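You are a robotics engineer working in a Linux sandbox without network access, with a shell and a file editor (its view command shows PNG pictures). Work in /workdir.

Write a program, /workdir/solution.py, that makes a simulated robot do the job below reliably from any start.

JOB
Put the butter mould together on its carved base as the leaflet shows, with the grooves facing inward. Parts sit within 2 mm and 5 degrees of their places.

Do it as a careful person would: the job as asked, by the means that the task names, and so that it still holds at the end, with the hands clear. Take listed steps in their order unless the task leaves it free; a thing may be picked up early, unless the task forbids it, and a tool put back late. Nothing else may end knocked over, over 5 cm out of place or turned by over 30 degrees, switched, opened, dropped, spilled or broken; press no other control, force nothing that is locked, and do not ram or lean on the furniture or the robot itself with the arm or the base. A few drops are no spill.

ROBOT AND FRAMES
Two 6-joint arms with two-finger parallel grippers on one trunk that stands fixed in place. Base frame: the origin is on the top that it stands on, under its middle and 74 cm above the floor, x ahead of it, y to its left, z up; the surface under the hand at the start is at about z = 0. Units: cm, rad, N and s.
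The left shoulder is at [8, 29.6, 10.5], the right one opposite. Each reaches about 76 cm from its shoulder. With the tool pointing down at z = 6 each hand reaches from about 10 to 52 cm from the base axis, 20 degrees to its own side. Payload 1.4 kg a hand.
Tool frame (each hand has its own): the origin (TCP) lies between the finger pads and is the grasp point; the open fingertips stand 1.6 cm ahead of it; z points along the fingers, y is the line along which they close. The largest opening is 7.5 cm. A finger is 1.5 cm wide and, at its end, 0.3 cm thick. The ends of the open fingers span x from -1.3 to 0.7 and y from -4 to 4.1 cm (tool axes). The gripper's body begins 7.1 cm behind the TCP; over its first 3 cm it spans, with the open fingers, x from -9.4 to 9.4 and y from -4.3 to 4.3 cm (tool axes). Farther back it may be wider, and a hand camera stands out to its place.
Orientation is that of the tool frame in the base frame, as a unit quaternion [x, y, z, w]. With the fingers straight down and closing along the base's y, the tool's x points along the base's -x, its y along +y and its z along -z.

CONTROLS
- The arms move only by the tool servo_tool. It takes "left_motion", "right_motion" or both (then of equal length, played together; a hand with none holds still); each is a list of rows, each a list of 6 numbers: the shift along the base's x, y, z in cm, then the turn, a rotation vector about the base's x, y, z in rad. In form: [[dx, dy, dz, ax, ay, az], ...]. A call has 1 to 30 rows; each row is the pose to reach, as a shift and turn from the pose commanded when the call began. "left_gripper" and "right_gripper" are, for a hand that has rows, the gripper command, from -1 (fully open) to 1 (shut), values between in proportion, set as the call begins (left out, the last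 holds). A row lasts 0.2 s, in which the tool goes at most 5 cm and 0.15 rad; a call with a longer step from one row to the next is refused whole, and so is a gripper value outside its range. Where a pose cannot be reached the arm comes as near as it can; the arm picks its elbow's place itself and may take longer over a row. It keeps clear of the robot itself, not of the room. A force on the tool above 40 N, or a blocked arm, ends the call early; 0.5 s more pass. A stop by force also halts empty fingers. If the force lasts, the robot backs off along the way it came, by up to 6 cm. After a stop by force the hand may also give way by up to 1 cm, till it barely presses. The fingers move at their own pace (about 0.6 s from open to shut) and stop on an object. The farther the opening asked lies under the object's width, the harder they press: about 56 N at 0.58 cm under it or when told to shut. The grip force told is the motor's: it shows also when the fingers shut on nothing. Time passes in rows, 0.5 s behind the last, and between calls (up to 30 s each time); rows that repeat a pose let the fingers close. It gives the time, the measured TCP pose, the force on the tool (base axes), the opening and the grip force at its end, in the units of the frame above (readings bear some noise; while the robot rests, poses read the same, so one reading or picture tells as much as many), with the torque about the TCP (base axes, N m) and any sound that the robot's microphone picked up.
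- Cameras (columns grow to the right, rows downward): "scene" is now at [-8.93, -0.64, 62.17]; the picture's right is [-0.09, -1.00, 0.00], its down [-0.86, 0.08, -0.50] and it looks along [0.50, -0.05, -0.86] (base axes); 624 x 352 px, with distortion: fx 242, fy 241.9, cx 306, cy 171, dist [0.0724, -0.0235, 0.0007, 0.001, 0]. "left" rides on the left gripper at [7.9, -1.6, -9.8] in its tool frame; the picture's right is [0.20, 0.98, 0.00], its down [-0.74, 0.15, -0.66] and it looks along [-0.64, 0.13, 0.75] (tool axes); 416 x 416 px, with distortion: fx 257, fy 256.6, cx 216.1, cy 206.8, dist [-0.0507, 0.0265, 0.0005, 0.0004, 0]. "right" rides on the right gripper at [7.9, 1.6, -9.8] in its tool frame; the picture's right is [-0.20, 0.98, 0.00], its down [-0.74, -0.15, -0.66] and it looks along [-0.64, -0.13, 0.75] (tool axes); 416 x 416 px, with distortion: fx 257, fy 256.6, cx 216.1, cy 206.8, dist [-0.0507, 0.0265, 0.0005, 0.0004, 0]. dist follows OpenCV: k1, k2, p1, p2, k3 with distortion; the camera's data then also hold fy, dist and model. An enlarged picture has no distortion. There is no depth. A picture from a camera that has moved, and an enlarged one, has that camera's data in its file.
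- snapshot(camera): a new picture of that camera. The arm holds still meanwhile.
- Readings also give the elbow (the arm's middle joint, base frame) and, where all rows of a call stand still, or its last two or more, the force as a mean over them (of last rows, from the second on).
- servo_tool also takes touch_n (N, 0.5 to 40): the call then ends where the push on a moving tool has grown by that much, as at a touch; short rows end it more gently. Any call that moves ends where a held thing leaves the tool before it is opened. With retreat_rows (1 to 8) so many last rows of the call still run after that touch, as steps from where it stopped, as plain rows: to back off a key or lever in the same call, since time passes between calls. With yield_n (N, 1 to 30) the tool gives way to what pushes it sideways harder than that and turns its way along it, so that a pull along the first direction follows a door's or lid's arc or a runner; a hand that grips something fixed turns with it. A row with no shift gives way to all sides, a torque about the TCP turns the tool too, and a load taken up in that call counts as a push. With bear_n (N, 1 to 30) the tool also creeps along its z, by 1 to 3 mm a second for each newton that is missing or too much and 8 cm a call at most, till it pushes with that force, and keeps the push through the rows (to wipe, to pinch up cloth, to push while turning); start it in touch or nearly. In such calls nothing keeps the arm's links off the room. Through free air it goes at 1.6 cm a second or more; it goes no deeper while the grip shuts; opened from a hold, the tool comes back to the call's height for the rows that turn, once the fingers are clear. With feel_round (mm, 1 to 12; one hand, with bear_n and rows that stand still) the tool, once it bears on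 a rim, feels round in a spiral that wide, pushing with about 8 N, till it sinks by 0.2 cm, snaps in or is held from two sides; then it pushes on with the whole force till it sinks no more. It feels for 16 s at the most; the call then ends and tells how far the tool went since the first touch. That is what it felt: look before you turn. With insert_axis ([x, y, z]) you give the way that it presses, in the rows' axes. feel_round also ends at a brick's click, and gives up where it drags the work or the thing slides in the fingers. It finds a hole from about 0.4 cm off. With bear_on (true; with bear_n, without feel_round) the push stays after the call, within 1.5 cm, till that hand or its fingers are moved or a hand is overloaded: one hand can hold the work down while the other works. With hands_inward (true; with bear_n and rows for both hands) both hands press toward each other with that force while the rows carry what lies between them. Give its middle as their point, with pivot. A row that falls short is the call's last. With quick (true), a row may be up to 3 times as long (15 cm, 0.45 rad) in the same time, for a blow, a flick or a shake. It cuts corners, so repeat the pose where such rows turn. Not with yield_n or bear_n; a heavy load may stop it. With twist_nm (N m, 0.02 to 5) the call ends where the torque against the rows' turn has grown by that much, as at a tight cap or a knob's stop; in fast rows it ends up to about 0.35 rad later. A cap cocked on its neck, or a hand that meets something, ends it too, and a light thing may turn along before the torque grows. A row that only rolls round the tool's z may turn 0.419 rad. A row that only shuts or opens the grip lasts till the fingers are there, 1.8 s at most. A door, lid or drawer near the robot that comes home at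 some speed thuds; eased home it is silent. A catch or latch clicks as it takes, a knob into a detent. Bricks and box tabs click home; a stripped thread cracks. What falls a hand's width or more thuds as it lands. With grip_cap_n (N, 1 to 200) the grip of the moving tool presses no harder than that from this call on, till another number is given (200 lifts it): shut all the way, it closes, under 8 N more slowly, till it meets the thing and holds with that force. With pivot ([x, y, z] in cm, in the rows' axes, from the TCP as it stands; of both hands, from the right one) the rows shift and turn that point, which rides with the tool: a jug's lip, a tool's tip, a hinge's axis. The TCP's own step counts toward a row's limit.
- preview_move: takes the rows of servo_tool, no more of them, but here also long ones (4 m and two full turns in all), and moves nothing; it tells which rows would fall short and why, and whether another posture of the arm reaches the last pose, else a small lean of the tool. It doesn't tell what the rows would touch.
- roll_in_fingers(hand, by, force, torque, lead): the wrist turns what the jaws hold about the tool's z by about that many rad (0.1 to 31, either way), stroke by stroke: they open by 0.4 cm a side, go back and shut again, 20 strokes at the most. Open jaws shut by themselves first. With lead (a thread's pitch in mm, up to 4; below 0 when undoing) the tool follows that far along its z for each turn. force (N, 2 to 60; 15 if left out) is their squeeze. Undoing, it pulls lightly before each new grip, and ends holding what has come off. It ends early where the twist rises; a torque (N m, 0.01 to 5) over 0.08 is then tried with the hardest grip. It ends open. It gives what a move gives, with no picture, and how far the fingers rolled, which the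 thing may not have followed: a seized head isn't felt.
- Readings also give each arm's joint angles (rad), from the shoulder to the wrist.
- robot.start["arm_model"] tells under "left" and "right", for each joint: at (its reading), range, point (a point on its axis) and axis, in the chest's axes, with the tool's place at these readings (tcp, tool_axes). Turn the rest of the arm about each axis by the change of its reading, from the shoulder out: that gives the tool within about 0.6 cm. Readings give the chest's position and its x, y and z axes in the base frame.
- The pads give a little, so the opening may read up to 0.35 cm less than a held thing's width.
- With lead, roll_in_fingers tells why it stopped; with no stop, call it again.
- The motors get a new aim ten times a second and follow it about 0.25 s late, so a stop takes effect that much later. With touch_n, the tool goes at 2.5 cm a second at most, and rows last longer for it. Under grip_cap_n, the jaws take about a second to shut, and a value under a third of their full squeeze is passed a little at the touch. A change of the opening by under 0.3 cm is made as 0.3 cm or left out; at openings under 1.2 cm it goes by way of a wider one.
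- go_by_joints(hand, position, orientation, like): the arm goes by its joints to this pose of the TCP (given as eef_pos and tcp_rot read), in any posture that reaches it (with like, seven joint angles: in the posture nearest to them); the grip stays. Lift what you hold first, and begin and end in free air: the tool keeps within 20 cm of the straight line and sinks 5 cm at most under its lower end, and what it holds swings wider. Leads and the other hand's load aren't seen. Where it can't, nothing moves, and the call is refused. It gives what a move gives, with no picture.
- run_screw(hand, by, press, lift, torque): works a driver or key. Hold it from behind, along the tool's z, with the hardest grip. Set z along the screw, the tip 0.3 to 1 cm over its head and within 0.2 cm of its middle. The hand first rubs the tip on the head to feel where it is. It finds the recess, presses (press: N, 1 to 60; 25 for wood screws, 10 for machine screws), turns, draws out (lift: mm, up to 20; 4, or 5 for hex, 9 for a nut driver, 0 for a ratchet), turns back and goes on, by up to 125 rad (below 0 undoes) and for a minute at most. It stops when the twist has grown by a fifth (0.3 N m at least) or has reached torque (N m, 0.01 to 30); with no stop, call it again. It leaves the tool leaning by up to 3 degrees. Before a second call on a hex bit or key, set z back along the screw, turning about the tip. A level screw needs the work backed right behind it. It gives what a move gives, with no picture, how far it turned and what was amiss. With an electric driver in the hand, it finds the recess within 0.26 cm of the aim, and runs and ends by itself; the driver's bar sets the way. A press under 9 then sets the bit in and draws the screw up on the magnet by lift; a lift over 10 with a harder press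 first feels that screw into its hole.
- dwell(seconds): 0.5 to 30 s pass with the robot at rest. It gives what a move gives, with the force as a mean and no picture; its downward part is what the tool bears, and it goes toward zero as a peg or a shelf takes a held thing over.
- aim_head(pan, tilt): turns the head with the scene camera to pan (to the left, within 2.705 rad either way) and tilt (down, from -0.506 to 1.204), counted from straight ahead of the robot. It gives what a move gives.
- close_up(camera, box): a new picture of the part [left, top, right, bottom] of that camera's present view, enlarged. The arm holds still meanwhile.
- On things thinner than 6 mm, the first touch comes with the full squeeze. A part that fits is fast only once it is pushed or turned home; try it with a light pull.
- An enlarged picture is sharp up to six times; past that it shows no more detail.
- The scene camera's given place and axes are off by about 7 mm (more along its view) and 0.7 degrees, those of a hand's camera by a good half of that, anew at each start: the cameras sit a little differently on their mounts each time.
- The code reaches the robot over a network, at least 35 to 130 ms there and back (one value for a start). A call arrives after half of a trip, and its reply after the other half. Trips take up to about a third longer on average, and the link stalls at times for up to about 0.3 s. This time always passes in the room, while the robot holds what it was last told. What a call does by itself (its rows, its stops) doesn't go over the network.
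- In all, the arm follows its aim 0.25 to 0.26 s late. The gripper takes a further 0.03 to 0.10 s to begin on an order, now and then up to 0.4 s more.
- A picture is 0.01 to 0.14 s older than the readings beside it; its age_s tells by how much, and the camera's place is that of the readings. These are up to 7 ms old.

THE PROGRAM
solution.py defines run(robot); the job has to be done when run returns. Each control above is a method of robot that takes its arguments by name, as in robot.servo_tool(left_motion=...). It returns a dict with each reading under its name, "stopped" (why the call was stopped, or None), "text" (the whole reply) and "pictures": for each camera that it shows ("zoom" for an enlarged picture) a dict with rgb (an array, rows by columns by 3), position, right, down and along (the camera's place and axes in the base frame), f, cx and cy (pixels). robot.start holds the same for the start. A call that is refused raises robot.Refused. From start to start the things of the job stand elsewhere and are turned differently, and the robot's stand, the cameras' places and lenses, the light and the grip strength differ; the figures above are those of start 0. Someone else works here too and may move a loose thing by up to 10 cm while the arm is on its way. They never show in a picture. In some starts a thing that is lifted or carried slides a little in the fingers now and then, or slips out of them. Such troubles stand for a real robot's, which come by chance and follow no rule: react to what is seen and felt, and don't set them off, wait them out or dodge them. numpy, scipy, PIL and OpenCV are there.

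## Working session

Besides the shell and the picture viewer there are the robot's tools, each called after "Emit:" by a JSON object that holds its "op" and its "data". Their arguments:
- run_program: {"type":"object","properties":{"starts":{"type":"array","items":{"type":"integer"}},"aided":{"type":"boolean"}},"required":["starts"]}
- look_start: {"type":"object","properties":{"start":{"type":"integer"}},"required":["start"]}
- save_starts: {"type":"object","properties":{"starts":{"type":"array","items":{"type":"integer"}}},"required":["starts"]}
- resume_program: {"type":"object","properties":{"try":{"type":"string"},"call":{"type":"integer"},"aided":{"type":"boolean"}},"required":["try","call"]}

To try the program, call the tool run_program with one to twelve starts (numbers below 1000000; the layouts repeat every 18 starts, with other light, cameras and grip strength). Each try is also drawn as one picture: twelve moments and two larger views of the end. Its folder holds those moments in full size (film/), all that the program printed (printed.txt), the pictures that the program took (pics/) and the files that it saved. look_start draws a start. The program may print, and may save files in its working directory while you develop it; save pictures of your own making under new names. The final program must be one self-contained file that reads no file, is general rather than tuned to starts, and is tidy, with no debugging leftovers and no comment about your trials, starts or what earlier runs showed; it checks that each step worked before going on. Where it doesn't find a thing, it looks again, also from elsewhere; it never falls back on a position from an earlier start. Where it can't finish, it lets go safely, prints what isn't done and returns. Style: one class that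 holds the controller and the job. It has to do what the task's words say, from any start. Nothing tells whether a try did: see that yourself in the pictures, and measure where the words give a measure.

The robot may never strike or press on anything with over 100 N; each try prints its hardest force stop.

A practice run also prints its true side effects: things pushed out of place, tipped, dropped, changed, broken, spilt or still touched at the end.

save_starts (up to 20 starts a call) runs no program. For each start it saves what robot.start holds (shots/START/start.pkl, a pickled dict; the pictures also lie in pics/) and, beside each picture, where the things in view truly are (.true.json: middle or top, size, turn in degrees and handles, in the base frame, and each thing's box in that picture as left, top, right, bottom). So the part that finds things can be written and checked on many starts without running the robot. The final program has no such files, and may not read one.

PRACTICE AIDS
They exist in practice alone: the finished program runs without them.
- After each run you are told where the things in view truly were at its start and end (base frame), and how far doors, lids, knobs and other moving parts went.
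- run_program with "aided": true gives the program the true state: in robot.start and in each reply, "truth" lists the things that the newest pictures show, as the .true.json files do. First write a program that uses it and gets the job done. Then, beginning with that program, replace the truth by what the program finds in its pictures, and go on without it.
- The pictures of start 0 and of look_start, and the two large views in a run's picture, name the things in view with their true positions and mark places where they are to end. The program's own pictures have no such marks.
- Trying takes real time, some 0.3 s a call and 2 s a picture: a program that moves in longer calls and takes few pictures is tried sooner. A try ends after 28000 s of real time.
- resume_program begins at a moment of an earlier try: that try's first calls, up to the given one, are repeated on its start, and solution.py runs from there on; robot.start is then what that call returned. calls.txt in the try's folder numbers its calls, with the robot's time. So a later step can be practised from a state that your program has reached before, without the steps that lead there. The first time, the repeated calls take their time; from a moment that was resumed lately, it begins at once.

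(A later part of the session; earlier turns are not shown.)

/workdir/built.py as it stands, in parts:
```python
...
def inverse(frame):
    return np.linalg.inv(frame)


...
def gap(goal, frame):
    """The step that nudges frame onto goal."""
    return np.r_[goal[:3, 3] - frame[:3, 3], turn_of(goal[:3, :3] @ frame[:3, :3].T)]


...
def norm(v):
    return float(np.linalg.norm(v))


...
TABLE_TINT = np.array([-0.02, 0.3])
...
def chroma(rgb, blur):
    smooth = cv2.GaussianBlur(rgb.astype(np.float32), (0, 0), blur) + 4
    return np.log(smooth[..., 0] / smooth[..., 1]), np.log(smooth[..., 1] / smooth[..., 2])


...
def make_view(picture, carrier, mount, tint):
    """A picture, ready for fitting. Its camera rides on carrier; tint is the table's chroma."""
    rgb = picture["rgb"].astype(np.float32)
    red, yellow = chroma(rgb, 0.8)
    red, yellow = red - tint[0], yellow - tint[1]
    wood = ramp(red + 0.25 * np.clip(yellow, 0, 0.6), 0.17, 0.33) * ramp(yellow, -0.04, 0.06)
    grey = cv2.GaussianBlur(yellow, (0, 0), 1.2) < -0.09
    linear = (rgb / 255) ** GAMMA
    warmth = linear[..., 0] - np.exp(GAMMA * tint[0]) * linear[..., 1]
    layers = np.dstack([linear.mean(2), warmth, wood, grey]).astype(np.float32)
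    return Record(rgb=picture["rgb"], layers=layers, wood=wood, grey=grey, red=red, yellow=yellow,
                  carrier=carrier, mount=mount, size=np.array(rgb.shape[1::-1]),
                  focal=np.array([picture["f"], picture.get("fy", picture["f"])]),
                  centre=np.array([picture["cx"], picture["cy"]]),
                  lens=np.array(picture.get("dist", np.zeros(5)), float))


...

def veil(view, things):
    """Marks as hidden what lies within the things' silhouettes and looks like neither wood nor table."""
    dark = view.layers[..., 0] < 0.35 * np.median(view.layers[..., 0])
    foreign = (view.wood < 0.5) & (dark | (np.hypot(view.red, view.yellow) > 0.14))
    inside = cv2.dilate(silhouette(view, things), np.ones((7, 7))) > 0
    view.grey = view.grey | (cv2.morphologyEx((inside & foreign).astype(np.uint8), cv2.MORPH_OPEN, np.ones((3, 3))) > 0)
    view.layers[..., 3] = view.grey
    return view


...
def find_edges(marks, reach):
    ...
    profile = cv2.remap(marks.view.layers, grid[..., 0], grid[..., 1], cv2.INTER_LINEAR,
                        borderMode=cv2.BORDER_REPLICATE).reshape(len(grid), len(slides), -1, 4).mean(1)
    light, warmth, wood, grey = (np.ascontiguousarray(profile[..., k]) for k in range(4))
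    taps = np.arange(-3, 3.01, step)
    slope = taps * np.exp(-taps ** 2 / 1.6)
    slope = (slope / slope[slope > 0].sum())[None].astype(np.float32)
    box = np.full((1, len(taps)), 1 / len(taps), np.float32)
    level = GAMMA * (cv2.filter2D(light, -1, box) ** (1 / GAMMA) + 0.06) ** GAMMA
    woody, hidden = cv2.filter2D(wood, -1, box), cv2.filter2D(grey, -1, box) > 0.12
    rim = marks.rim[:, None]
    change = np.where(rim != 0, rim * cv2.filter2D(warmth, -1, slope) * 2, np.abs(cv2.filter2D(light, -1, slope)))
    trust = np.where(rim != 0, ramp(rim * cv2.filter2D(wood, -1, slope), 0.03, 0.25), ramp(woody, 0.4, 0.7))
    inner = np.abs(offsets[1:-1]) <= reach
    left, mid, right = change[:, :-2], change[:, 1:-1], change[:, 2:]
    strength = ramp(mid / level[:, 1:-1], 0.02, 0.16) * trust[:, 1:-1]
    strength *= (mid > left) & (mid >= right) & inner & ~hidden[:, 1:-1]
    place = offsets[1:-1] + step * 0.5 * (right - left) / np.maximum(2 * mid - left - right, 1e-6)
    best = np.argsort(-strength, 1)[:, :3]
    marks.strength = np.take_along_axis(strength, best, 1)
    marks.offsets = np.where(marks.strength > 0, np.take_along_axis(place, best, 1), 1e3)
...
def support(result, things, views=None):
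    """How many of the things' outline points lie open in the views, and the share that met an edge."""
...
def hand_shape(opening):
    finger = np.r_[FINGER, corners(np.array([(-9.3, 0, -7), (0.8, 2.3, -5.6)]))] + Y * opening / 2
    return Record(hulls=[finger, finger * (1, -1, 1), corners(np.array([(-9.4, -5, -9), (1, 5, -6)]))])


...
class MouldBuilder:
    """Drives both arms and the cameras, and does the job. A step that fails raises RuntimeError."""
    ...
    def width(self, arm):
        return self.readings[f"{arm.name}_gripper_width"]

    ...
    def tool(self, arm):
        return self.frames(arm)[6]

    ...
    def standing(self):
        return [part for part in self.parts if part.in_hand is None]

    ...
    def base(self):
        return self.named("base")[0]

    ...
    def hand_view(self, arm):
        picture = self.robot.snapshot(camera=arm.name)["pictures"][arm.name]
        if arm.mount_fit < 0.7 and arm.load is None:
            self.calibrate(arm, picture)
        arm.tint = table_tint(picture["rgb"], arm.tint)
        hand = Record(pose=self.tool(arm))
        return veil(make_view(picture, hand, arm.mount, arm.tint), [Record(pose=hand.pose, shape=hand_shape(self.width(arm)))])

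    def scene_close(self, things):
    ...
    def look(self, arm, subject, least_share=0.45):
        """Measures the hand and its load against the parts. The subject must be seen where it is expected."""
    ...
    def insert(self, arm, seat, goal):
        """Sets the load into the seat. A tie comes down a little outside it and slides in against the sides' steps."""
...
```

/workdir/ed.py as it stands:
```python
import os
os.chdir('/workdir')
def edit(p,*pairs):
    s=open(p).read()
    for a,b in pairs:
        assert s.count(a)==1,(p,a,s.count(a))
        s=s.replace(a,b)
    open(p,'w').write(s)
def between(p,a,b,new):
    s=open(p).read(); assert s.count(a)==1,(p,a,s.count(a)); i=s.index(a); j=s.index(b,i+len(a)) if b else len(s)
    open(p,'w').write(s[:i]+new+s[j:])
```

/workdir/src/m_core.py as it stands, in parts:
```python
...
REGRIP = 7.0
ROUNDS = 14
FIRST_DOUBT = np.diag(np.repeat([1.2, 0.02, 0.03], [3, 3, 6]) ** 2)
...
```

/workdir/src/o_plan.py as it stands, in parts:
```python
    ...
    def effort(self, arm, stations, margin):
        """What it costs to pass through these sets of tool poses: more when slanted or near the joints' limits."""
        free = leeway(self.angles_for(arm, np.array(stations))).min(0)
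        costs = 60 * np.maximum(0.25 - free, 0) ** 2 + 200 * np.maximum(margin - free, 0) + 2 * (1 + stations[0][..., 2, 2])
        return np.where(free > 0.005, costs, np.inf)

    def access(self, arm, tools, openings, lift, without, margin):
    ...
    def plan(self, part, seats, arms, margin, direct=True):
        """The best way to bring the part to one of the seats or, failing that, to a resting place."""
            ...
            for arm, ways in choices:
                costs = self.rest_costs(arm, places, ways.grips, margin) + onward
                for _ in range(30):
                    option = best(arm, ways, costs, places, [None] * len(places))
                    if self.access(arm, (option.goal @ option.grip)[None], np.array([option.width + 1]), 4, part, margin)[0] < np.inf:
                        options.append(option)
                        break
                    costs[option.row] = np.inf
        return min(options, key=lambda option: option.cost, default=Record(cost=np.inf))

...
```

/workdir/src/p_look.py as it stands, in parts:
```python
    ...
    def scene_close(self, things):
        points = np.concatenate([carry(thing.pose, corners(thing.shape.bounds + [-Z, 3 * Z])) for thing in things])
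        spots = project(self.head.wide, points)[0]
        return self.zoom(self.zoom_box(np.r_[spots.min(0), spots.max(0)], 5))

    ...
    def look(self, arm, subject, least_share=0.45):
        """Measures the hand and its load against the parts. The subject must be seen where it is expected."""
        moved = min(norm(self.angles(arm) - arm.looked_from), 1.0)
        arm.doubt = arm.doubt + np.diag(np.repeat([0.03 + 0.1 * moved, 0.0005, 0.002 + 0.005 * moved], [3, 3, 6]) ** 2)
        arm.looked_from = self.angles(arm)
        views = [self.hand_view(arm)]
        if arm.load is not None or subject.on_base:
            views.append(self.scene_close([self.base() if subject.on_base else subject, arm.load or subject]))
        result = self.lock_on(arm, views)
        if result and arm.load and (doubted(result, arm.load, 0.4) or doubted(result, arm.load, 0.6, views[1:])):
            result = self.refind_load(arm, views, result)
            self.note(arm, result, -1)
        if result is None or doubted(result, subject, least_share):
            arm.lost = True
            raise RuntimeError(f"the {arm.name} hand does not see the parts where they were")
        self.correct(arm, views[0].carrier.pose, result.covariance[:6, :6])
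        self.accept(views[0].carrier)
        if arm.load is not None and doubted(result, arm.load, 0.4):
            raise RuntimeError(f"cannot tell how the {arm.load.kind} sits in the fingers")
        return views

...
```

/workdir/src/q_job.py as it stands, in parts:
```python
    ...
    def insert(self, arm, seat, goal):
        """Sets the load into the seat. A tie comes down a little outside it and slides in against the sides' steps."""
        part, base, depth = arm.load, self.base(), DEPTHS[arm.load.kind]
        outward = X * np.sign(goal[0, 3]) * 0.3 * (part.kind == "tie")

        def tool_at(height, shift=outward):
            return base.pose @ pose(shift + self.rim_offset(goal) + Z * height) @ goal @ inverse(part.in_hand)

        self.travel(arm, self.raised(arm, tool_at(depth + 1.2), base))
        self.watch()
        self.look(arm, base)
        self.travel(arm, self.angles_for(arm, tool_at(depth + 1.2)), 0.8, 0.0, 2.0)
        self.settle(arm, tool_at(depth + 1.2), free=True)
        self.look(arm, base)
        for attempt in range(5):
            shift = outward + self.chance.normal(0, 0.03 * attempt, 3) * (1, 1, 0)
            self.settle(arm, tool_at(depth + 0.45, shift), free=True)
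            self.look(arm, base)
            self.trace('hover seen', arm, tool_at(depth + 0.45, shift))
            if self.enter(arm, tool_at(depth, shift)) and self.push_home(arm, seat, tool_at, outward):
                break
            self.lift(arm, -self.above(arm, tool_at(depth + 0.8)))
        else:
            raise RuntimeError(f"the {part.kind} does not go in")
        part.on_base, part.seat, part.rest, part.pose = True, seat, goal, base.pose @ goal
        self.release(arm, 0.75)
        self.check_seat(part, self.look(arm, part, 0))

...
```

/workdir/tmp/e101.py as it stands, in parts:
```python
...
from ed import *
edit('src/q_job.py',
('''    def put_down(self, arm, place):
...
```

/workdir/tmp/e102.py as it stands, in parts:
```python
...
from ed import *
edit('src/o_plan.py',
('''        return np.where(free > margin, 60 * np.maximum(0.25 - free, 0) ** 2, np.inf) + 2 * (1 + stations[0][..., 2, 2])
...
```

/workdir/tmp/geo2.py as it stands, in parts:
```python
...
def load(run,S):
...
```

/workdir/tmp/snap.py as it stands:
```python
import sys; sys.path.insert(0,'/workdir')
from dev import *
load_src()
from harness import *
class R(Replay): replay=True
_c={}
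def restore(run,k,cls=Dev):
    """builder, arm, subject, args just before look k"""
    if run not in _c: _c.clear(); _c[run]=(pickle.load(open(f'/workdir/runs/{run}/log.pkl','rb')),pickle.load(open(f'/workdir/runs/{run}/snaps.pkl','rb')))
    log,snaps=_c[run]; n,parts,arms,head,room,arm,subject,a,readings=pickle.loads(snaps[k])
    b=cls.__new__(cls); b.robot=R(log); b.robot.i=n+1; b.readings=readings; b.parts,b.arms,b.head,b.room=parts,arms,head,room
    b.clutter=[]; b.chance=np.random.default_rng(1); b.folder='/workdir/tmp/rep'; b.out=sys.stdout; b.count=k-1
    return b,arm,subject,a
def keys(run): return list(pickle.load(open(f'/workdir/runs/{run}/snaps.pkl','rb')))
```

View /workdir/tmp/m.jpg

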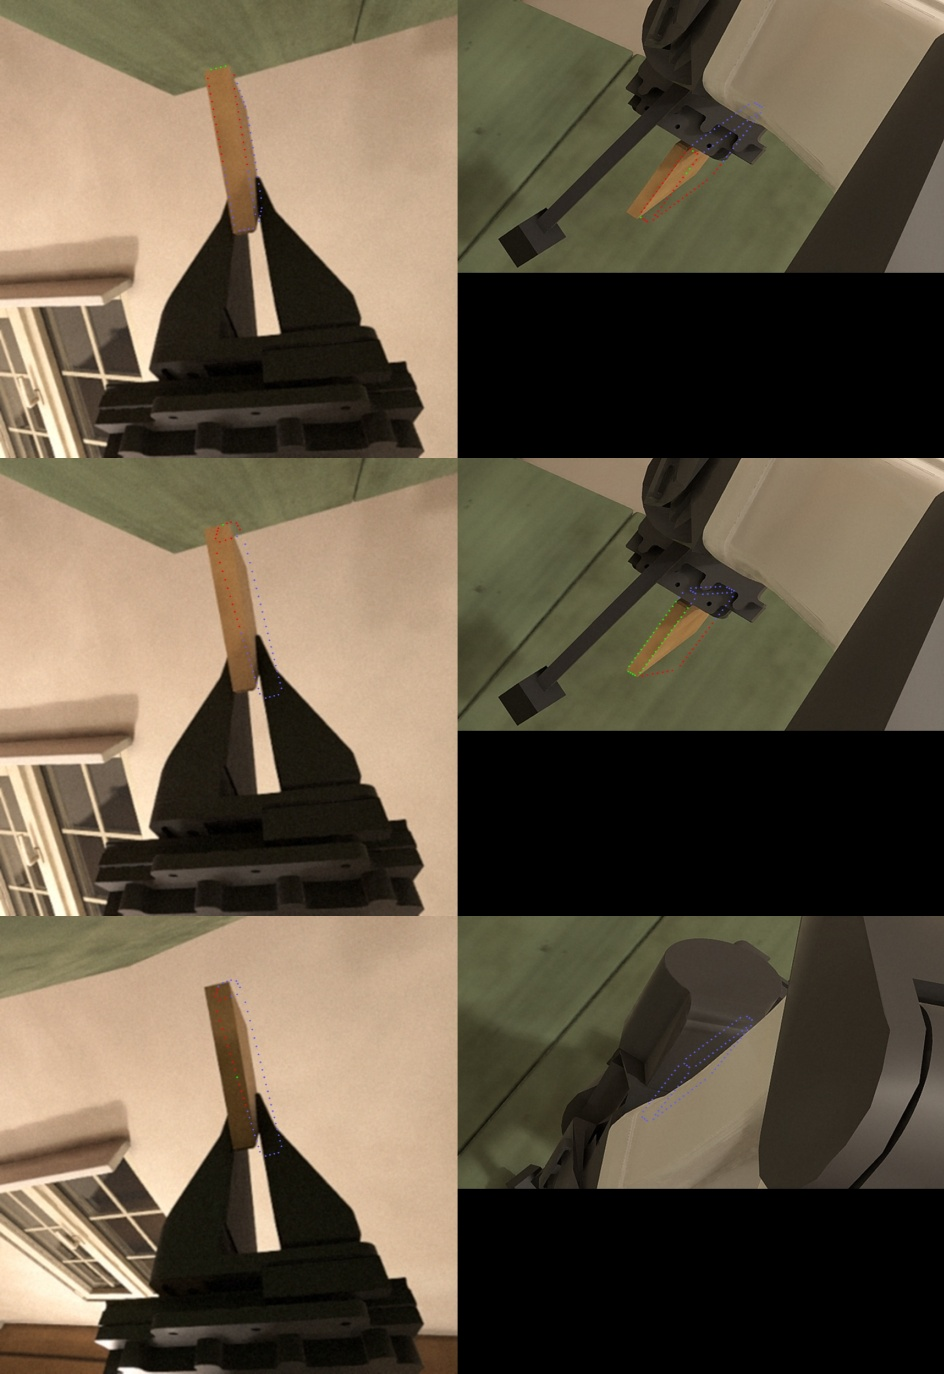

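```bash
cd /workdir && cp -r src tmp/src_017 && cat > tmp/t_looks.py <<'EOF'
"""replays logged looks with the current source; prints support and pose results to a pickle"""
exec(open('/workdir/tmp/snap.py').read())
import io
out={}
class Q(Dev):
    def note(s,arm,result,rough): s.last=result; s.notes=getattr(s,'notes',0)+1
for run in sys.argv[2:]:
    for k in keys(run):
        b,arm,subject,a=restore(run,k,Q); b.out=io.StringIO(); b.failed_grips=[]; b.riders=[]
        try: MouldBuilder.look(b,arm,subject,*a); err=None
        except RuntimeError as e: err=str(e)
        r=b.last; hv=[m.view for m in r.found if m.view.size[0]==416]
        out[run,k]=dict(err=err,tool=b.tool(arm),load=None if arm.load is None else arm.load.pose,base=b.base().pose,subject=subject.pose,
            stand=support(r,b.standing(),hv),held=support(r,[arm.load],hv) if arm.load else (0,0),notes=b.notes)
pickle.dump(out,open(sys.argv[1],'wb'))
EOF
time python3 tmp/t_looks.py tmp/looks_a.pkl 017_start1 017_start9 016_start69 016_start71 016_start70 017_start13
```

```text
real	1m2.673s
user	1m46.952s
sys	0m0.448s
```

```bash
cd /workdir && cat > tmp/e103.py <<'EOF'
import sys; sys.path.insert(0,'/workdir')
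from ed import *
edit('src/c_vision.py',
('''    layers = np.dstack([linear.mean(2), warmth, wood, grey]).astype(np.float32)
''','''    layers = np.dstack([linear.mean(2), warmth, wood, grey]).astype(np.float32)
'''),
('''def veil(view, things):
    """Marks as hidden what lies within the things' silhouettes and looks like neither wood nor table."""
''','''def veil(view, things, only=False):
    """Marks as hidden what lies within the things' silhouettes and looks like neither wood nor table.

    Grey counts as hidden too, unless only these things can stand in the way: then it is a pale background.
    """
'''),
('''    view.grey = view.grey | (cv2.morphologyEx((inside & foreign).astype(np.uint8), cv2.MORPH_OPEN, np.ones((3, 3))) > 0)
    view.layers[..., 3] = view.grey
''','''    pale = view.grey & ~inside & ~dark & only
    view.grey = view.grey | (cv2.morphologyEx((inside & foreign).astype(np.uint8), cv2.MORPH_OPEN, np.ones((3, 3))) > 0)
    view.layers[..., 3] = view.grey - 2.0 * pale
'''),
('''    rim = marks.rim[:, None]
    change = np.where(rim != 0, rim * cv2.filter2D(warmth, -1, slope) * 2, np.abs(cv2.filter2D(light, -1, slope)))
''','''    rim, brightening = marks.rim[:, None], cv2.filter2D(light, -1, slope)
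    outward = np.where(cv2.filter2D(grey, -1, box) < -0.12, -brightening, 2 * cv2.filter2D(warmth, -1, slope))
    change = np.where(rim != 0, rim * outward, np.abs(brightening))
'''),
('''cv2.filter2D(wood, -1, box), cv2.filter2D(grey, -1, box) > 0.12''','''cv2.filter2D(wood, -1, box), cv2.filter2D(np.maximum(grey, 0), -1, box) > 0.12'''),
)
edit('src/p_look.py',
('''        return veil(make_view(picture, hand, arm.mount, arm.tint), [Record(pose=hand.pose, shape=hand_shape(self.width(arm)))])
''','''        fingers = Record(pose=hand.pose, shape=hand_shape(self.width(arm)))
        return veil(make_view(picture, hand, arm.mount, arm.tint), [fingers], only=True)
'''))
EOF
python3 tmp/e103.py; cat > tmp/c_looks.py <<'EOF'
import sys,pickle; sys.path.insert(0,'/workdir')
from built import *
np.set_printoptions(precision=1,suppress=True,linewidth=170)
A,B=[pickle.load(open(f,'rb')) for f in sys.argv[1:3]]; n=0; D=[]
for k in A:
    a,b=A[k],B[k]
    g=gap(inverse(a['subject'])@a['tool'],inverse(b['subject'])@b['tool']); d=norm(g[:3])*10
    l=0 if a['load'] is None else norm(gap(inverse(a['base'])@a['load'],inverse(b['base'])@b['load'])[:3])*10
    D.append((d,l,b['stand'][1]-a['stand'][1],b['held'][1]-a['held'][1]))
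    if a['err']!=b['err'] or d>1 or l>1 or abs(D[-1][2])>.1 or abs(D[-1][3])>.1:
        print(k[0][2:],k[1],f"d={d:.1f} l={l:.1f}",*[f"| {x['stand'][0]},{x['stand'][1]:.2f} {x['held'][0]},{x['held'][1]:.2f} n{x['notes']} {'ERR' if x['err'] else ''}" for x in (a,b)])
print(len(A),np.mean(D,0)*100)
EOF
python3 tmp/t_looks.py tmp/looks_b.pkl 017_start1 017_start9 016_start69 016_start71 016_start70 017_start13; python3 tmp/c_looks.py tmp/looks_a.pkl tmp/looks_b.pkl
```

```text
7_start1 30 d=3.0 l=0.0 | 35,0.25 0,0.00 n2 ERR | 45,0.71 0,0.00 n2 
7_start1 32 d=8.6 l=0.0 | 19,0.59 0,0.00 n2  | 64,0.71 0,0.00 n2 
7_start1 34 d=11.0 l=0.0 | 53,0.29 0,0.00 n2 ERR | 123,0.72 0,0.00 n2 
7_start1 36 d=23.2 l=0.0 | 8,0.47 0,0.00 n1  | 14,0.79 0,0.00 n1 
7_start1 37 d=39.9 l=0.0 | 39,0.15 0,0.00 n2 ERR | 101,0.60 0,0.00 n2 
7_start1 39 d=14.8 l=0.0 | 71,0.18 0,0.00 n2 ERR | 112,0.66 0,0.00 n2 
7_start1 41 d=0.0 l=0.0 | 42,0.14 0,0.00 n2 ERR | 94,0.02 0,0.00 n2 ERR
7_start1 43 d=25.1 l=0.0 | 21,0.04 0,0.00 n2 ERR | 63,0.60 0,0.00 n2 
7_start1 45 d=5.9 l=0.0 | 70,0.92 0,0.00 n1  | 72,0.93 0,0.00 n1 
7_start1 46 d=5.2 l=0.0 | 62,0.63 0,0.00 n2  | 106,0.72 0,0.00 n1 
7_start1 86 d=2.9 l=0.0 | 41,0.95 0,0.00 n1  | 55,0.98 0,0.00 n1 
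7_start9 11 d=5.6 l=0.0 | 153,0.52 0,0.00 n2  | 142,0.49 0,0.00 n2 ERR
7_start9 38 d=6.2 l=11.5 | 0,0.00 23,0.06 n2  | 0,0.00 32,0.42 n2 
7_start9 40 d=22.0 l=32.4 | 0,0.00 0,0.00 n2  | 0,0.00 50,0.46 n2 
7_start9 71 d=3.4 l=5.1 | 0,0.00 17,0.06 n2  | 0,0.00 25,0.17 n2 
6_start71 41 d=1.9 l=1.9 | 135,0.77 10,0.11 n1  | 140,0.77 12,0.46 n1 
6_start71 42 d=0.5 l=3.0 | 57,0.58 12,0.82 n2  | 80,0.74 10,1.00 n1 
7_start13 35 d=0.2 l=1.2 | 130,0.89 81,0.86 n1  | 132,0.89 81,0.86 n1 
406 [46.6 14.7  0.7  0.4]
```

```bash
cd /workdir && cat > tmp/v_looks.py <<'EOF'
"""v_looks.py run:k run:k ... -> tmp/m.jpg (last fit of each look)"""
exec(open('/workdir/tmp/snap.py').read())
os.makedirs('/workdir/tmp/rep',exist_ok=True); ims=[]
for spec in sys.argv[1:]:
    run,k=spec.split(':'); b,arm,subject,a=restore(run,int(k)); b.failed_grips=[]; b.riders=[]
    try: MouldBuilder.look(b,arm,subject,*a)
    except RuntimeError as e: print(e)
    i=cv2.imread(f'/workdir/tmp/rep/look{b.count:03d}.jpg'); ims.append(cv2.resize(i[:832,:832],(600,600),interpolation=cv2.INTER_AREA))
while len(ims)%2: ims.append(ims[0]*0)
cv2.imwrite('/workdir/tmp/m.jpg',np.vstack([np.hstack(ims[k:k+2]) for k in range(0,len(ims),2)]))
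EOF
python3 tmp/v_looks.py 017_start9:38 017_start9:11 017_start9:71 016_start71:41 | cut -c1-170
```

```text
253 380s   look38 r sw=0.16 hand[-0.6 -0.6 -0.1 | -0.02 0.04 -0.09] st=0.2 board:96,0.10 load[1.0 -0.1 -0.2 | -0.03 -0.02 -0.07]
253 380s   look39 r sw=-1.00 hand[-0.1 0.1 0.1 | -0.03 0.04 0.05] st=0.1 board:81,0.50 load[0.2 0.0 0.0 | -0.02 -0.15 -0.02]
86 134s   look11 r sw=0.12 hand[-5.1 1.5 1.4 | 0.43 -0.27 0.62] st=1.9 plunger:19,1.00 side:122,0.44
86 134s   look12 r sw=0.22 hand[-5.4 1.7 1.6 | 0.47 -0.16 0.62] st=2.1 plunger:20,1.00 side:122,0.43
the right hand does not see the parts where they were
450 664s   look71 r sw=0.15 hand[-0.4 -0.1 -0.3 | 0.03 0.04 -0.04] st=0.1 tie:94,0.31 load[2.4 -0.2 0.7 | -0.11 -1.37 -0.07]
450 664s   look72 r sw=-1.00 hand[0.1 0.0 0.2 | -0.08 0.02 0.05] st=0.2 tie:82,0.63 load[0.2 -0.1 0.0 | -0.09 -1.07 -0.09]
226 328s   look41 r sw=0.16 hand[1.3 -0.7 1.9 | 0.21 0.04 -0.20] st=0.8 base:91,0.76 tie:13,0.45 tie:12,0.46 board:15,1.00 side:15,0.82 side:59,1.00 load[-2.2 -0.1 -1.2 |
```

View /workdir/tmp/m.jpg

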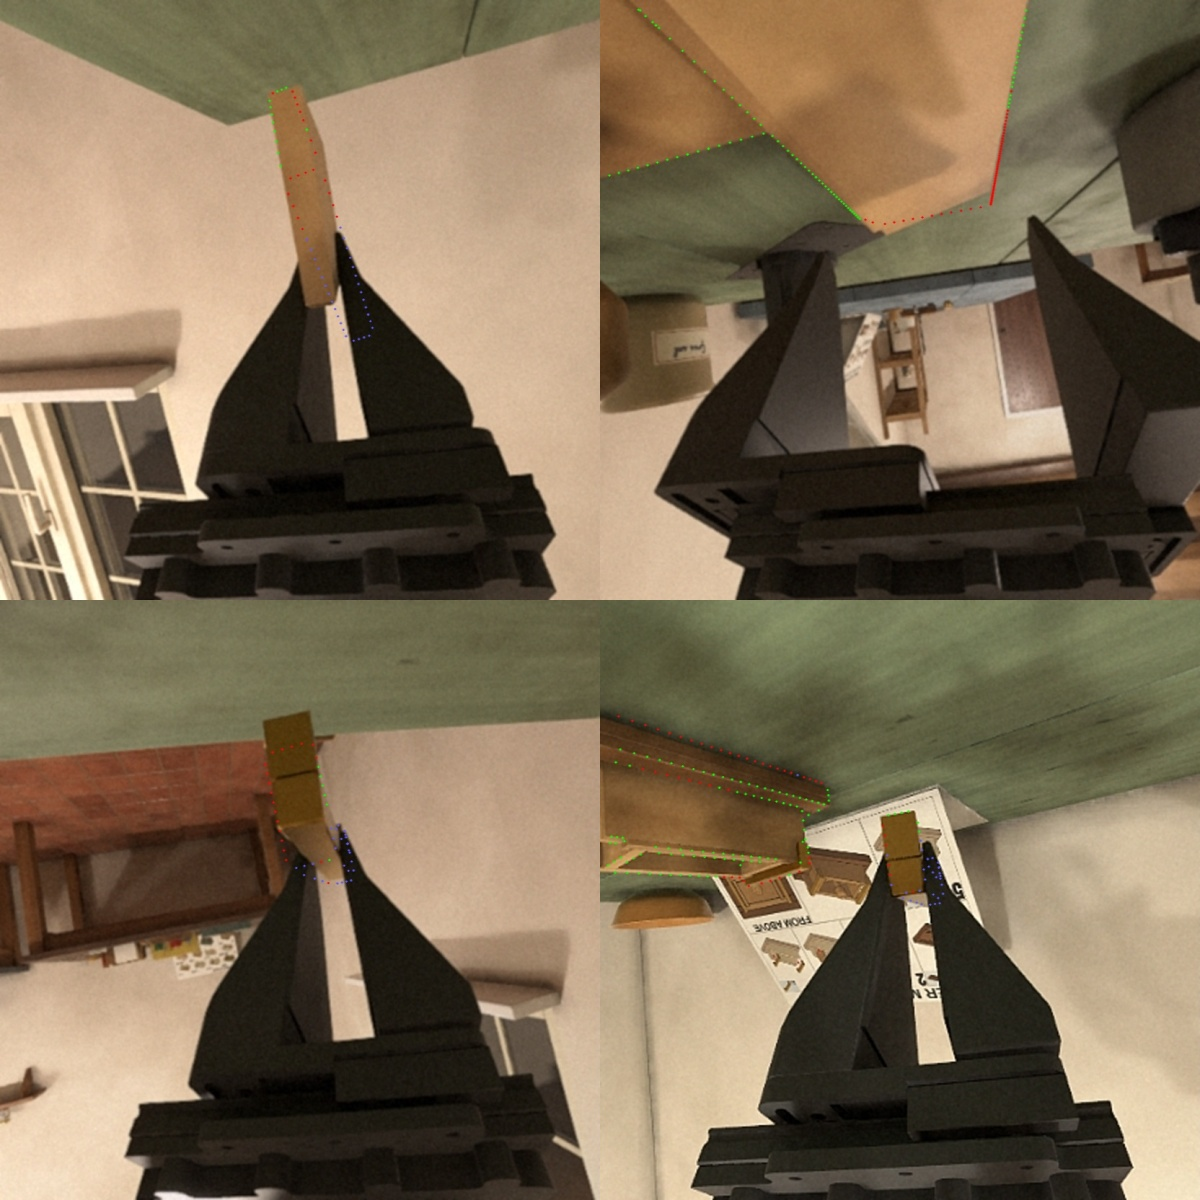

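```bash
cd /workdir && python3 - <<'EOF'
import cv2,numpy as np
d='/workdir/tmp/rep/'
ims=[cv2.imread(d+f'look{k:03d}.jpg') for k in (38,71)]
rows=[np.hstack([cv2.resize(i[60:460,280:600],None,fx=1.5,fy=1.5),cv2.resize(i[0:500,832:1716],(1060,600))]) for i in ims]
cv2.imwrite('/workdir/tmp/m.jpg',np.vstack(rows))
EOF
```

```text
(no output)
```

View /workdir/tmp/m.jpg

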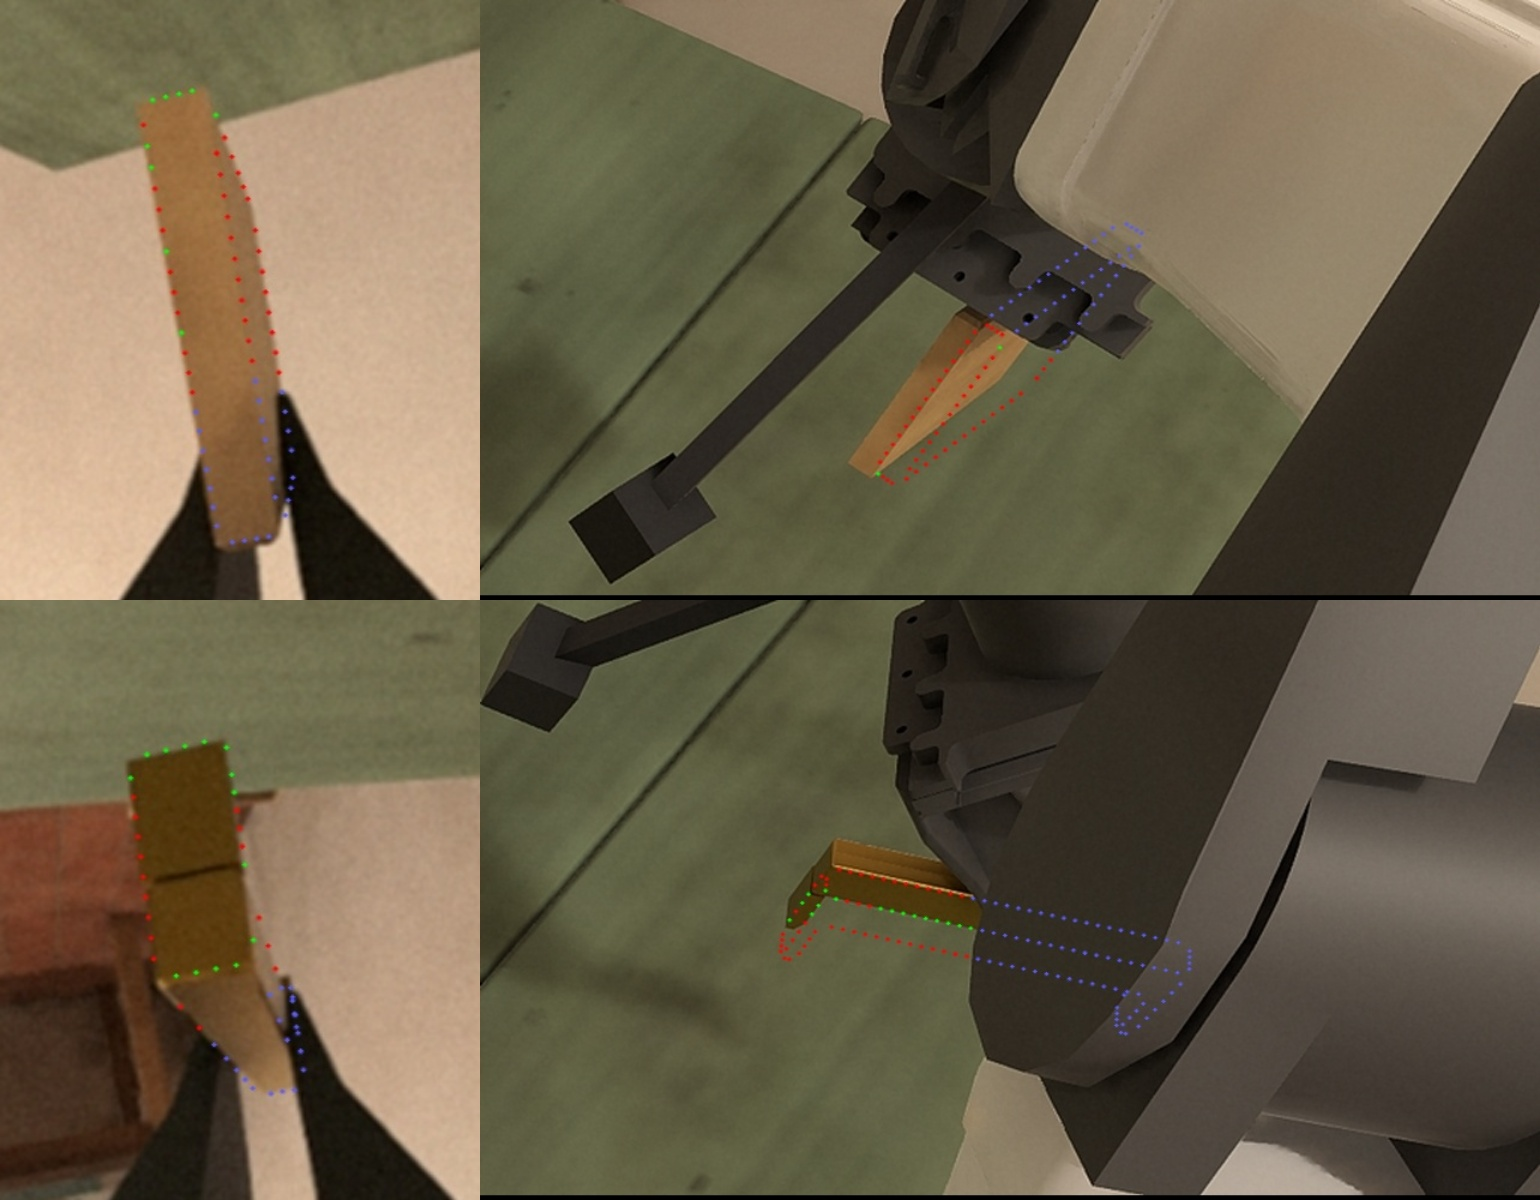

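```bash
cd /workdir && cat > tmp/t_edge.py <<'EOF'
exec(open('/workdir/tmp/snap.py').read())
for k,row,c0 in ((38,120,190),(71,100,178),(71,100,208)):
    b,arm,subject,a=restore('017_start9',k); v=b.hand_view(arm); print(arm.tint)
    for n,l in (('light',v.layers[...,0]),('red',v.red),('yellow',v.yellow),('wood',v.wood),('grey',v.layers[...,3])): print(n.ljust(7),l[row,c0:c0+22])
EOF
python3 tmp/t_edge.py
```

```text
[0.14 0.35]
light   [0.44 0.44 0.45 0.44 0.43 0.32 0.18 0.15 0.17 0.16 0.16 0.16 0.17 0.17 0.17 0.17 0.18 0.18 0.18 0.18 0.18 0.19]
red     [0.04 0.03 0.03 0.03 0.05 0.09 0.15 0.2  0.21 0.21 0.21 0.21 0.21 0.21 0.21 0.2  0.2  0.21 0.21 0.21 0.21 0.2 ]
yellow  [-0.18 -0.18 -0.18 -0.17 -0.14 -0.09  0.02  0.11  0.14  0.16  0.18  0.18  0.17  0.16  0.16  0.18  0.17  0.16  0.16  0.17  0.16  0.15]
wood    [0.   0.   0.   0.   0.   0.   0.   0.34 0.47 0.51 0.54 0.56 0.54 0.5  0.49 0.47 0.48 0.48 0.5  0.52 0.47 0.41]
grey    [-1. -1. -1. -1. -1.  0.  0.  0.  0.  0.  0.  0.  0.  0.  0.  0.  0.  0.  0.  0.  0.  0.]
[0.03 0.31]
light   [0.09 0.09 0.09 0.09 0.13 0.2  0.11 0.05 0.04 0.04 0.04 0.04 0.04 0.04 0.04 0.04 0.04 0.04 0.04 0.03 0.04 0.04]
red     [0.5  0.49 0.49 0.44 0.36 0.3  0.31 0.35 0.37 0.36 0.35 0.35 0.36 0.36 0.36 0.36 0.36 0.36 0.38 0.38 0.37 0.36]
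yellow  [0.13 0.14 0.14 0.12 0.09 0.1  0.24 0.57 0.86 0.93 0.95 0.94 0.93 0.94 0.99 1.04 1.09 1.1  1.11 1.06 1.   0.98]
wood    [1. 1. 1. 1. 1. 1. 1. 1. 1. 1. 1. 1. 1. 1. 1. 1. 1. 1. 1. 1. 1. 1.]
grey    [0. 0. 0. 0. 0. 0. 0. 0. 0. 0. 0. 0. 0. 0. 0. 0. 0. 0. 0. 0. 0. 0.]
[0.03 0.31]
light   [0.04 0.04 0.04 0.04 0.04 0.04 0.04 0.04 0.04 0.05 0.07 0.06 0.04 0.04 0.05 0.08 0.15 0.19 0.2  0.2  0.22 0.22]
red     [0.36 0.36 0.37 0.37 0.36 0.36 0.36 0.36 0.34 0.31 0.31 0.36 0.42 0.43 0.35 0.26 0.2  0.17 0.17 0.17 0.18 0.18]
yellow  [ 1.04  1.05  1.04  1.04  1.03  0.96  0.88  0.78  0.61  0.36  0.18  0.13  0.12  0.08  0.02 -0.05 -0.08 -0.09 -0.1  -0.1  -0.11 -0.11]
wood    [1.   1.   1.   1.   1.   1.   1.   1.   1.   1.   1.   1.   1.   1.   0.57 0.   0.   0.   0.   0.   0.   0.  ]
grey    [ 0.  0.  0.  0.  0.  0.  0.  0.  0.  0.  0.  0.  0.  0.  0.  0.  0.  0.  0. -1. -1. -1.]
```

```bash
cd /workdir && cat > tmp/t_tint.py <<'EOF'
exec(open('/workdir/tmp/snap.py').read())
def tint2(rgb,tint):
    samples = np.dstack(chroma(rgb, 2))[::4, ::4].reshape(-1, 2)
    lit=cv2.blur(rgb[...,1],(5,5))[::4,::4].ravel()>45
    samples = samples[(samples[:, 1] - samples[:, 0] > 0.2)&lit]
    for radius in (0.2, 0.12, 0.08):
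        close = samples[np.linalg.norm(samples - tint, axis=1) < radius]
        if len(close) > 300:
            tint = np.median(close, 0)
    return tint
for run in sorted(glob.glob('runs/01[4-7]_start*')):
    log=pickle.load(open(run+'/log.pkl','rb'))
    for cam in ('right','left'):
        P=[e[2]['pictures'][cam]['rgb'] for e in log if e[0]=='snapshot' and e[1]['camera']==cam]
        if len(P)<5: continue
        out=[]
        for f in (table_tint,tint2):
            t=TABLE_TINT; T=[]
            for p in P: t=f(p,t); T.append(t)
            T=np.array(T); out+= [np.median(T,0),np.abs(T-np.median(T,0)).max(0),(np.abs(T-np.median(T,0)).max(1)>.05).sum()]
        print(run[5:],cam[0],len(P),*out)
EOF
python3 tmp/t_tint.py
```

```text
014_start32 r 52 [0.04 0.37] [0.03 0.03] 0 [0.04 0.37] [0.03 0.03] 0
014_start37 l 56 [-0.01  0.31] [0.11 0.06] 6 [-0.01  0.31] [0.02 0.06] 5
014_start43 l 57 [-0.04  0.29] [0.02 0.06] 7 [-0.04  0.29] [0.02 0.06] 6
014_start44 r 52 [-0.    0.28] [0.01 0.03] 0 [-0.    0.29] [0.01 0.03] 0
015_start54 r 49 [-0.    0.29] [0.04 0.03] 0 [-0.    0.29] [0.03 0.04] 0
015_start59 r 37 [-0.01  0.33] [0.08 0.04] 5 [-0.01  0.33] [0.03 0.03] 0
015_start59 l 20 [0.   0.33] [0.12 0.03] 7 [-0.    0.33] [0.01 0.02] 0
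015_start60 r 47 [0.01 0.31] [0.03 0.04] 0 [0.01 0.31] [0.03 0.04] 0
015_start60 l 7 [0.02 0.33] [0.01 0.01] 0 [0.02 0.33] [0.01 0.01] 0
015_start65 r 56 [-0.    0.36] [0.03 0.04] 0 [-0.01  0.36] [0.03 0.04] 0
016_start67 r 35 [0.   0.32] [0.01 0.02] 0 [0.   0.32] [0.01 0.02] 0
016_start69 r 61 [-0.02  0.27] [0.03 0.04] 0 [-0.02  0.27] [0.03 0.04] 0
016_start70 l 49 [-0.01  0.32] [0.02 0.03] 0 [-0.01  0.32] [0.02 0.03] 0
016_start71 r 57 [-0.02  0.33] [0.08 0.09] 1 [-0.02  0.33] [0.03 0.04] 0
017_start1 l 85 [-0.04  0.29] [0.12 0.07] 13 [-0.04  0.28] [0.02 0.08] 3
017_start13 r 70 [-0.02  0.28] [0.01 0.03] 0 [-0.02  0.28] [0.01 0.03] 0
017_start4 r 62 [-0.06  0.29] [0.01 0.02] 0 [-0.06  0.29] [0.01 0.02] 0
017_start9 r 70 [0.03 0.34] [0.11 0.09] 4 [0.03 0.34] [0.03 0.05] 1
017_start9 l 14 [-0.03  0.31] [0.03 0.03] 0 [-0.03  0.31] [0.03 0.03] 0
```

```bash
cd /workdir && cat > tmp/e104.py <<'EOF'
import sys; sys.path.insert(0,'/workdir')
from ed import *
edit('src/c_vision.py',
('''    samples = np.dstack(chroma(rgb, 2))[::4, ::4].reshape(-1, 2)
    samples = samples[samples[:, 1] - samples[:, 0] > 0.14]
''','''    samples = np.dstack(chroma(rgb, 2))[::4, ::4][rgb[::4, ::4, 1] > 40]
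    samples = samples[samples[:, 1] - samples[:, 0] > 0.18]
'''))
edit('src/p_look.py',
('''        if arm.load is not None or subject.on_base:
            views.append(self.scene_close([self.base() if subject.on_base else subject, arm.load or subject]))
''','''        if subject.on_base or arm.load and subject is self.base():
            views.append(self.scene_close([self.base(), arm.load or subject]))
'''))
edit('src/o_plan.py',
('''        costs = 60 * np.maximum(0.25 - free, 0) ** 2 + 200 * np.maximum(margin - free, 0) + 2 * (1 + stations[0][..., 2, 2])
        return np.where(free > 0.005, costs, np.inf)
''','''        height, camera_height = stations[0][..., 2, 3], (stations[0] @ arm.mount)[..., 2, 3]
        costs = 60 * np.maximum(0.25 - free, 0) ** 2 + 200 * np.maximum(margin - free, 0) + 2 * (1 + stations[0][..., 2, 2])
        return np.where(free > 0.005, costs + np.maximum(1.5 * height - camera_height - 1.5, 0), np.inf)
'''),
('''        """What it costs to pass through these sets of tool poses: more when slanted or near the joints' limits."""
''','''        """What it costs to pass through these sets of tool poses.

        It is more near the joints' limits, when slanted, and where the hand's camera looks past the table.
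        """
'''),
('default=Record(cost=np.inf))','default=Record(cost=np.inf, seat=None))'))
edit('src/q_job.py',
('''        self.look(arm, base)
        for attempt in range(5):
''','''        self.look(arm, base)
        if self.plan(part, [seat], [arm], 0.02).seat is None:
            return
        for attempt in range(5):
'''),
('''        """Sets the load into the seat. A tie comes down a little outside it and slides in against the sides' steps."""
''','''        """Sets the load into the seat, unless it proves to be held badly for that.

        A tie comes down a little outside its seat and slides in against the sides' steps.
        """
'''))
edit('src/m_core.py',('ROUNDS = 14','ROUNDS = 24'))
EOF
python3 tmp/e104.py; sed -i 's/def tint2(rgb,tint):/def tint2(rgb,tint):\n    return table_tint(rgb,tint)/; s/for f in (table_tint,tint2)/for f in (table_tint,)/' tmp/t_tint.py; python3 tmp/t_tint.py | awk '$NF>0'; timeout 500 python3 tmp/t_base2.py
```

```text
014_start37 l 56 [-0.01  0.31] [0.02 0.06] 5
014_start43 l 57 [-0.04  0.29] [0.02 0.07] 7
017_start1 l 85 [-0.04  0.28] [0.02 0.09] 10
017_start9 r 70 [0.03 0.34] [0.03 0.06] 3
{'base': 36, 'side': 274, 'board': 517, 'tie': 744, 'plunger': 778}
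0 12 si:r0.0/0 si:r0.1/7 bo:r0.4/15 bo:r0.5/7 ti:r1.2/8 ti:r10.3/38~-55 pl:r0.5/15
1 11 si:l0.9/22 si:l8.0/30>(46,50) si:l0.3/7 bo:l0.1/7 bo:l0.1/7 ti:l0.9/0 ti:l1.0/8 pl:l2.9/38
2 11 si:r0.0/0 si:r0.1/0 bo:r0.1/7 bo:r0.7/8 ti:r1.0/8 ti:r6.3/23~-20 pl:r0.7/15
3 12 si:r0.1/0 si:r0.1/8 bo:r0.2/7 bo:r1.6/22 ti:r8.1/38~20 ti:r12.0/45>(14,-2) ti:r0.9/0 pl:r0.9/15
4 11 si:r0.0/0 si:r0.0/0 bo:r0.1/7 bo:r0.5/15 ti:r0.9/0 ti:r3.3/38 pl:r0.5/15
5 11 si:r0.6/15 si:r0.8/8 bo:r0.4/15 bo:r1.6/30 ti:r1.0/8 ti:r16.5/45~40>(53,-42) ti:r1.7/23 pl:l3.9/38
6 13 si:r0.0/0 si:r2.4/7 bo:r0.4/7 bo:r0.7/7 ti:r1.0/0 ti:r10.1/22~-55 pl:l0.9/23
7 13 BASE [ 0.    2.   -0.17] l0.8/0 op7.0 si:l0.9/22 si:l11.7/30>(16,-10) si:l0.5/8 bo:l0.3/7 bo:l1.7/15 ti:l1.0/7 ti:l1.8/22 pl:l0.4/15
8 12 BASE [-1.8  -3.12  0.17] r0.9/8 op7.0 si:r0.1/7 si:r0.4/15 bo:r0.4/7 bo:r1.7/15 ti:r1.7/23 ti:r1.8/23 pl:r0.5/15
9 13 si:r0.0/0 si:r1.6/22 bo:r0.4/15 bo:r0.4/15 ti:r1.1/8 ti:r1.6/15 pl:r0.7/15
10 12 si:r0.0/0 si:r0.0/0 bo:r0.1/7 bo:r0.2/7 ti:r1.2/0 ti:r1.9/23 pl:r0.9/22
11 11 si:r0.0/0 si:r0.2/8 bo:r0.1/7 bo:r6.0/30~-20 ti:r1.0/7 ti:r3.6/38 pl:r0.4/15
12 11 si:l1.8/30 si:l5.4/0~20 bo:l0.2/7 bo:l0.9/22 ti:l1.0/7 ti:l1.7/23 pl:l2.8/38
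13 11 si:r0.0/0 si:r0.0/0 bo:r0.5/7 bo:r5.6/22 ti:r1.6/8 ti:r2.8/30 pl:r0.6/15
14 12 BASE [-1.8  -3.12  0.35] r0.8/0 op7.0 si:r0.1/7 si:r0.1/8 bo:r0.1/7 bo:r1.0/22 ti:r1.7/22 ti:r8.2/38~20 pl:r0.4/15
15 11 si:r0.0/0 si:r0.1/7 bo:r0.1/7 bo:r0.4/15 ti:r2.8/30 ti:r11.6/45>(12,11) ti:r1.0/8 pl:r0.4/15
16 10 si:l1.6/30 si:l7.3/0~40 bo:l0.4/15 bo:l0.8/15 ti:l1.5/15 ti:l1.7/7 pl:l1.6/30
17 11 BASE [-1.   -1.73  0.35] r0.9/8 op7.0 si:r0.1/7 si:r5.3/23~20 bo:r0.3/7 bo:r2.5/38 ti:r1.8/23 ti:r13.4/45>(40,-40) ti:r1.8/23 pl:r0.4/15
```

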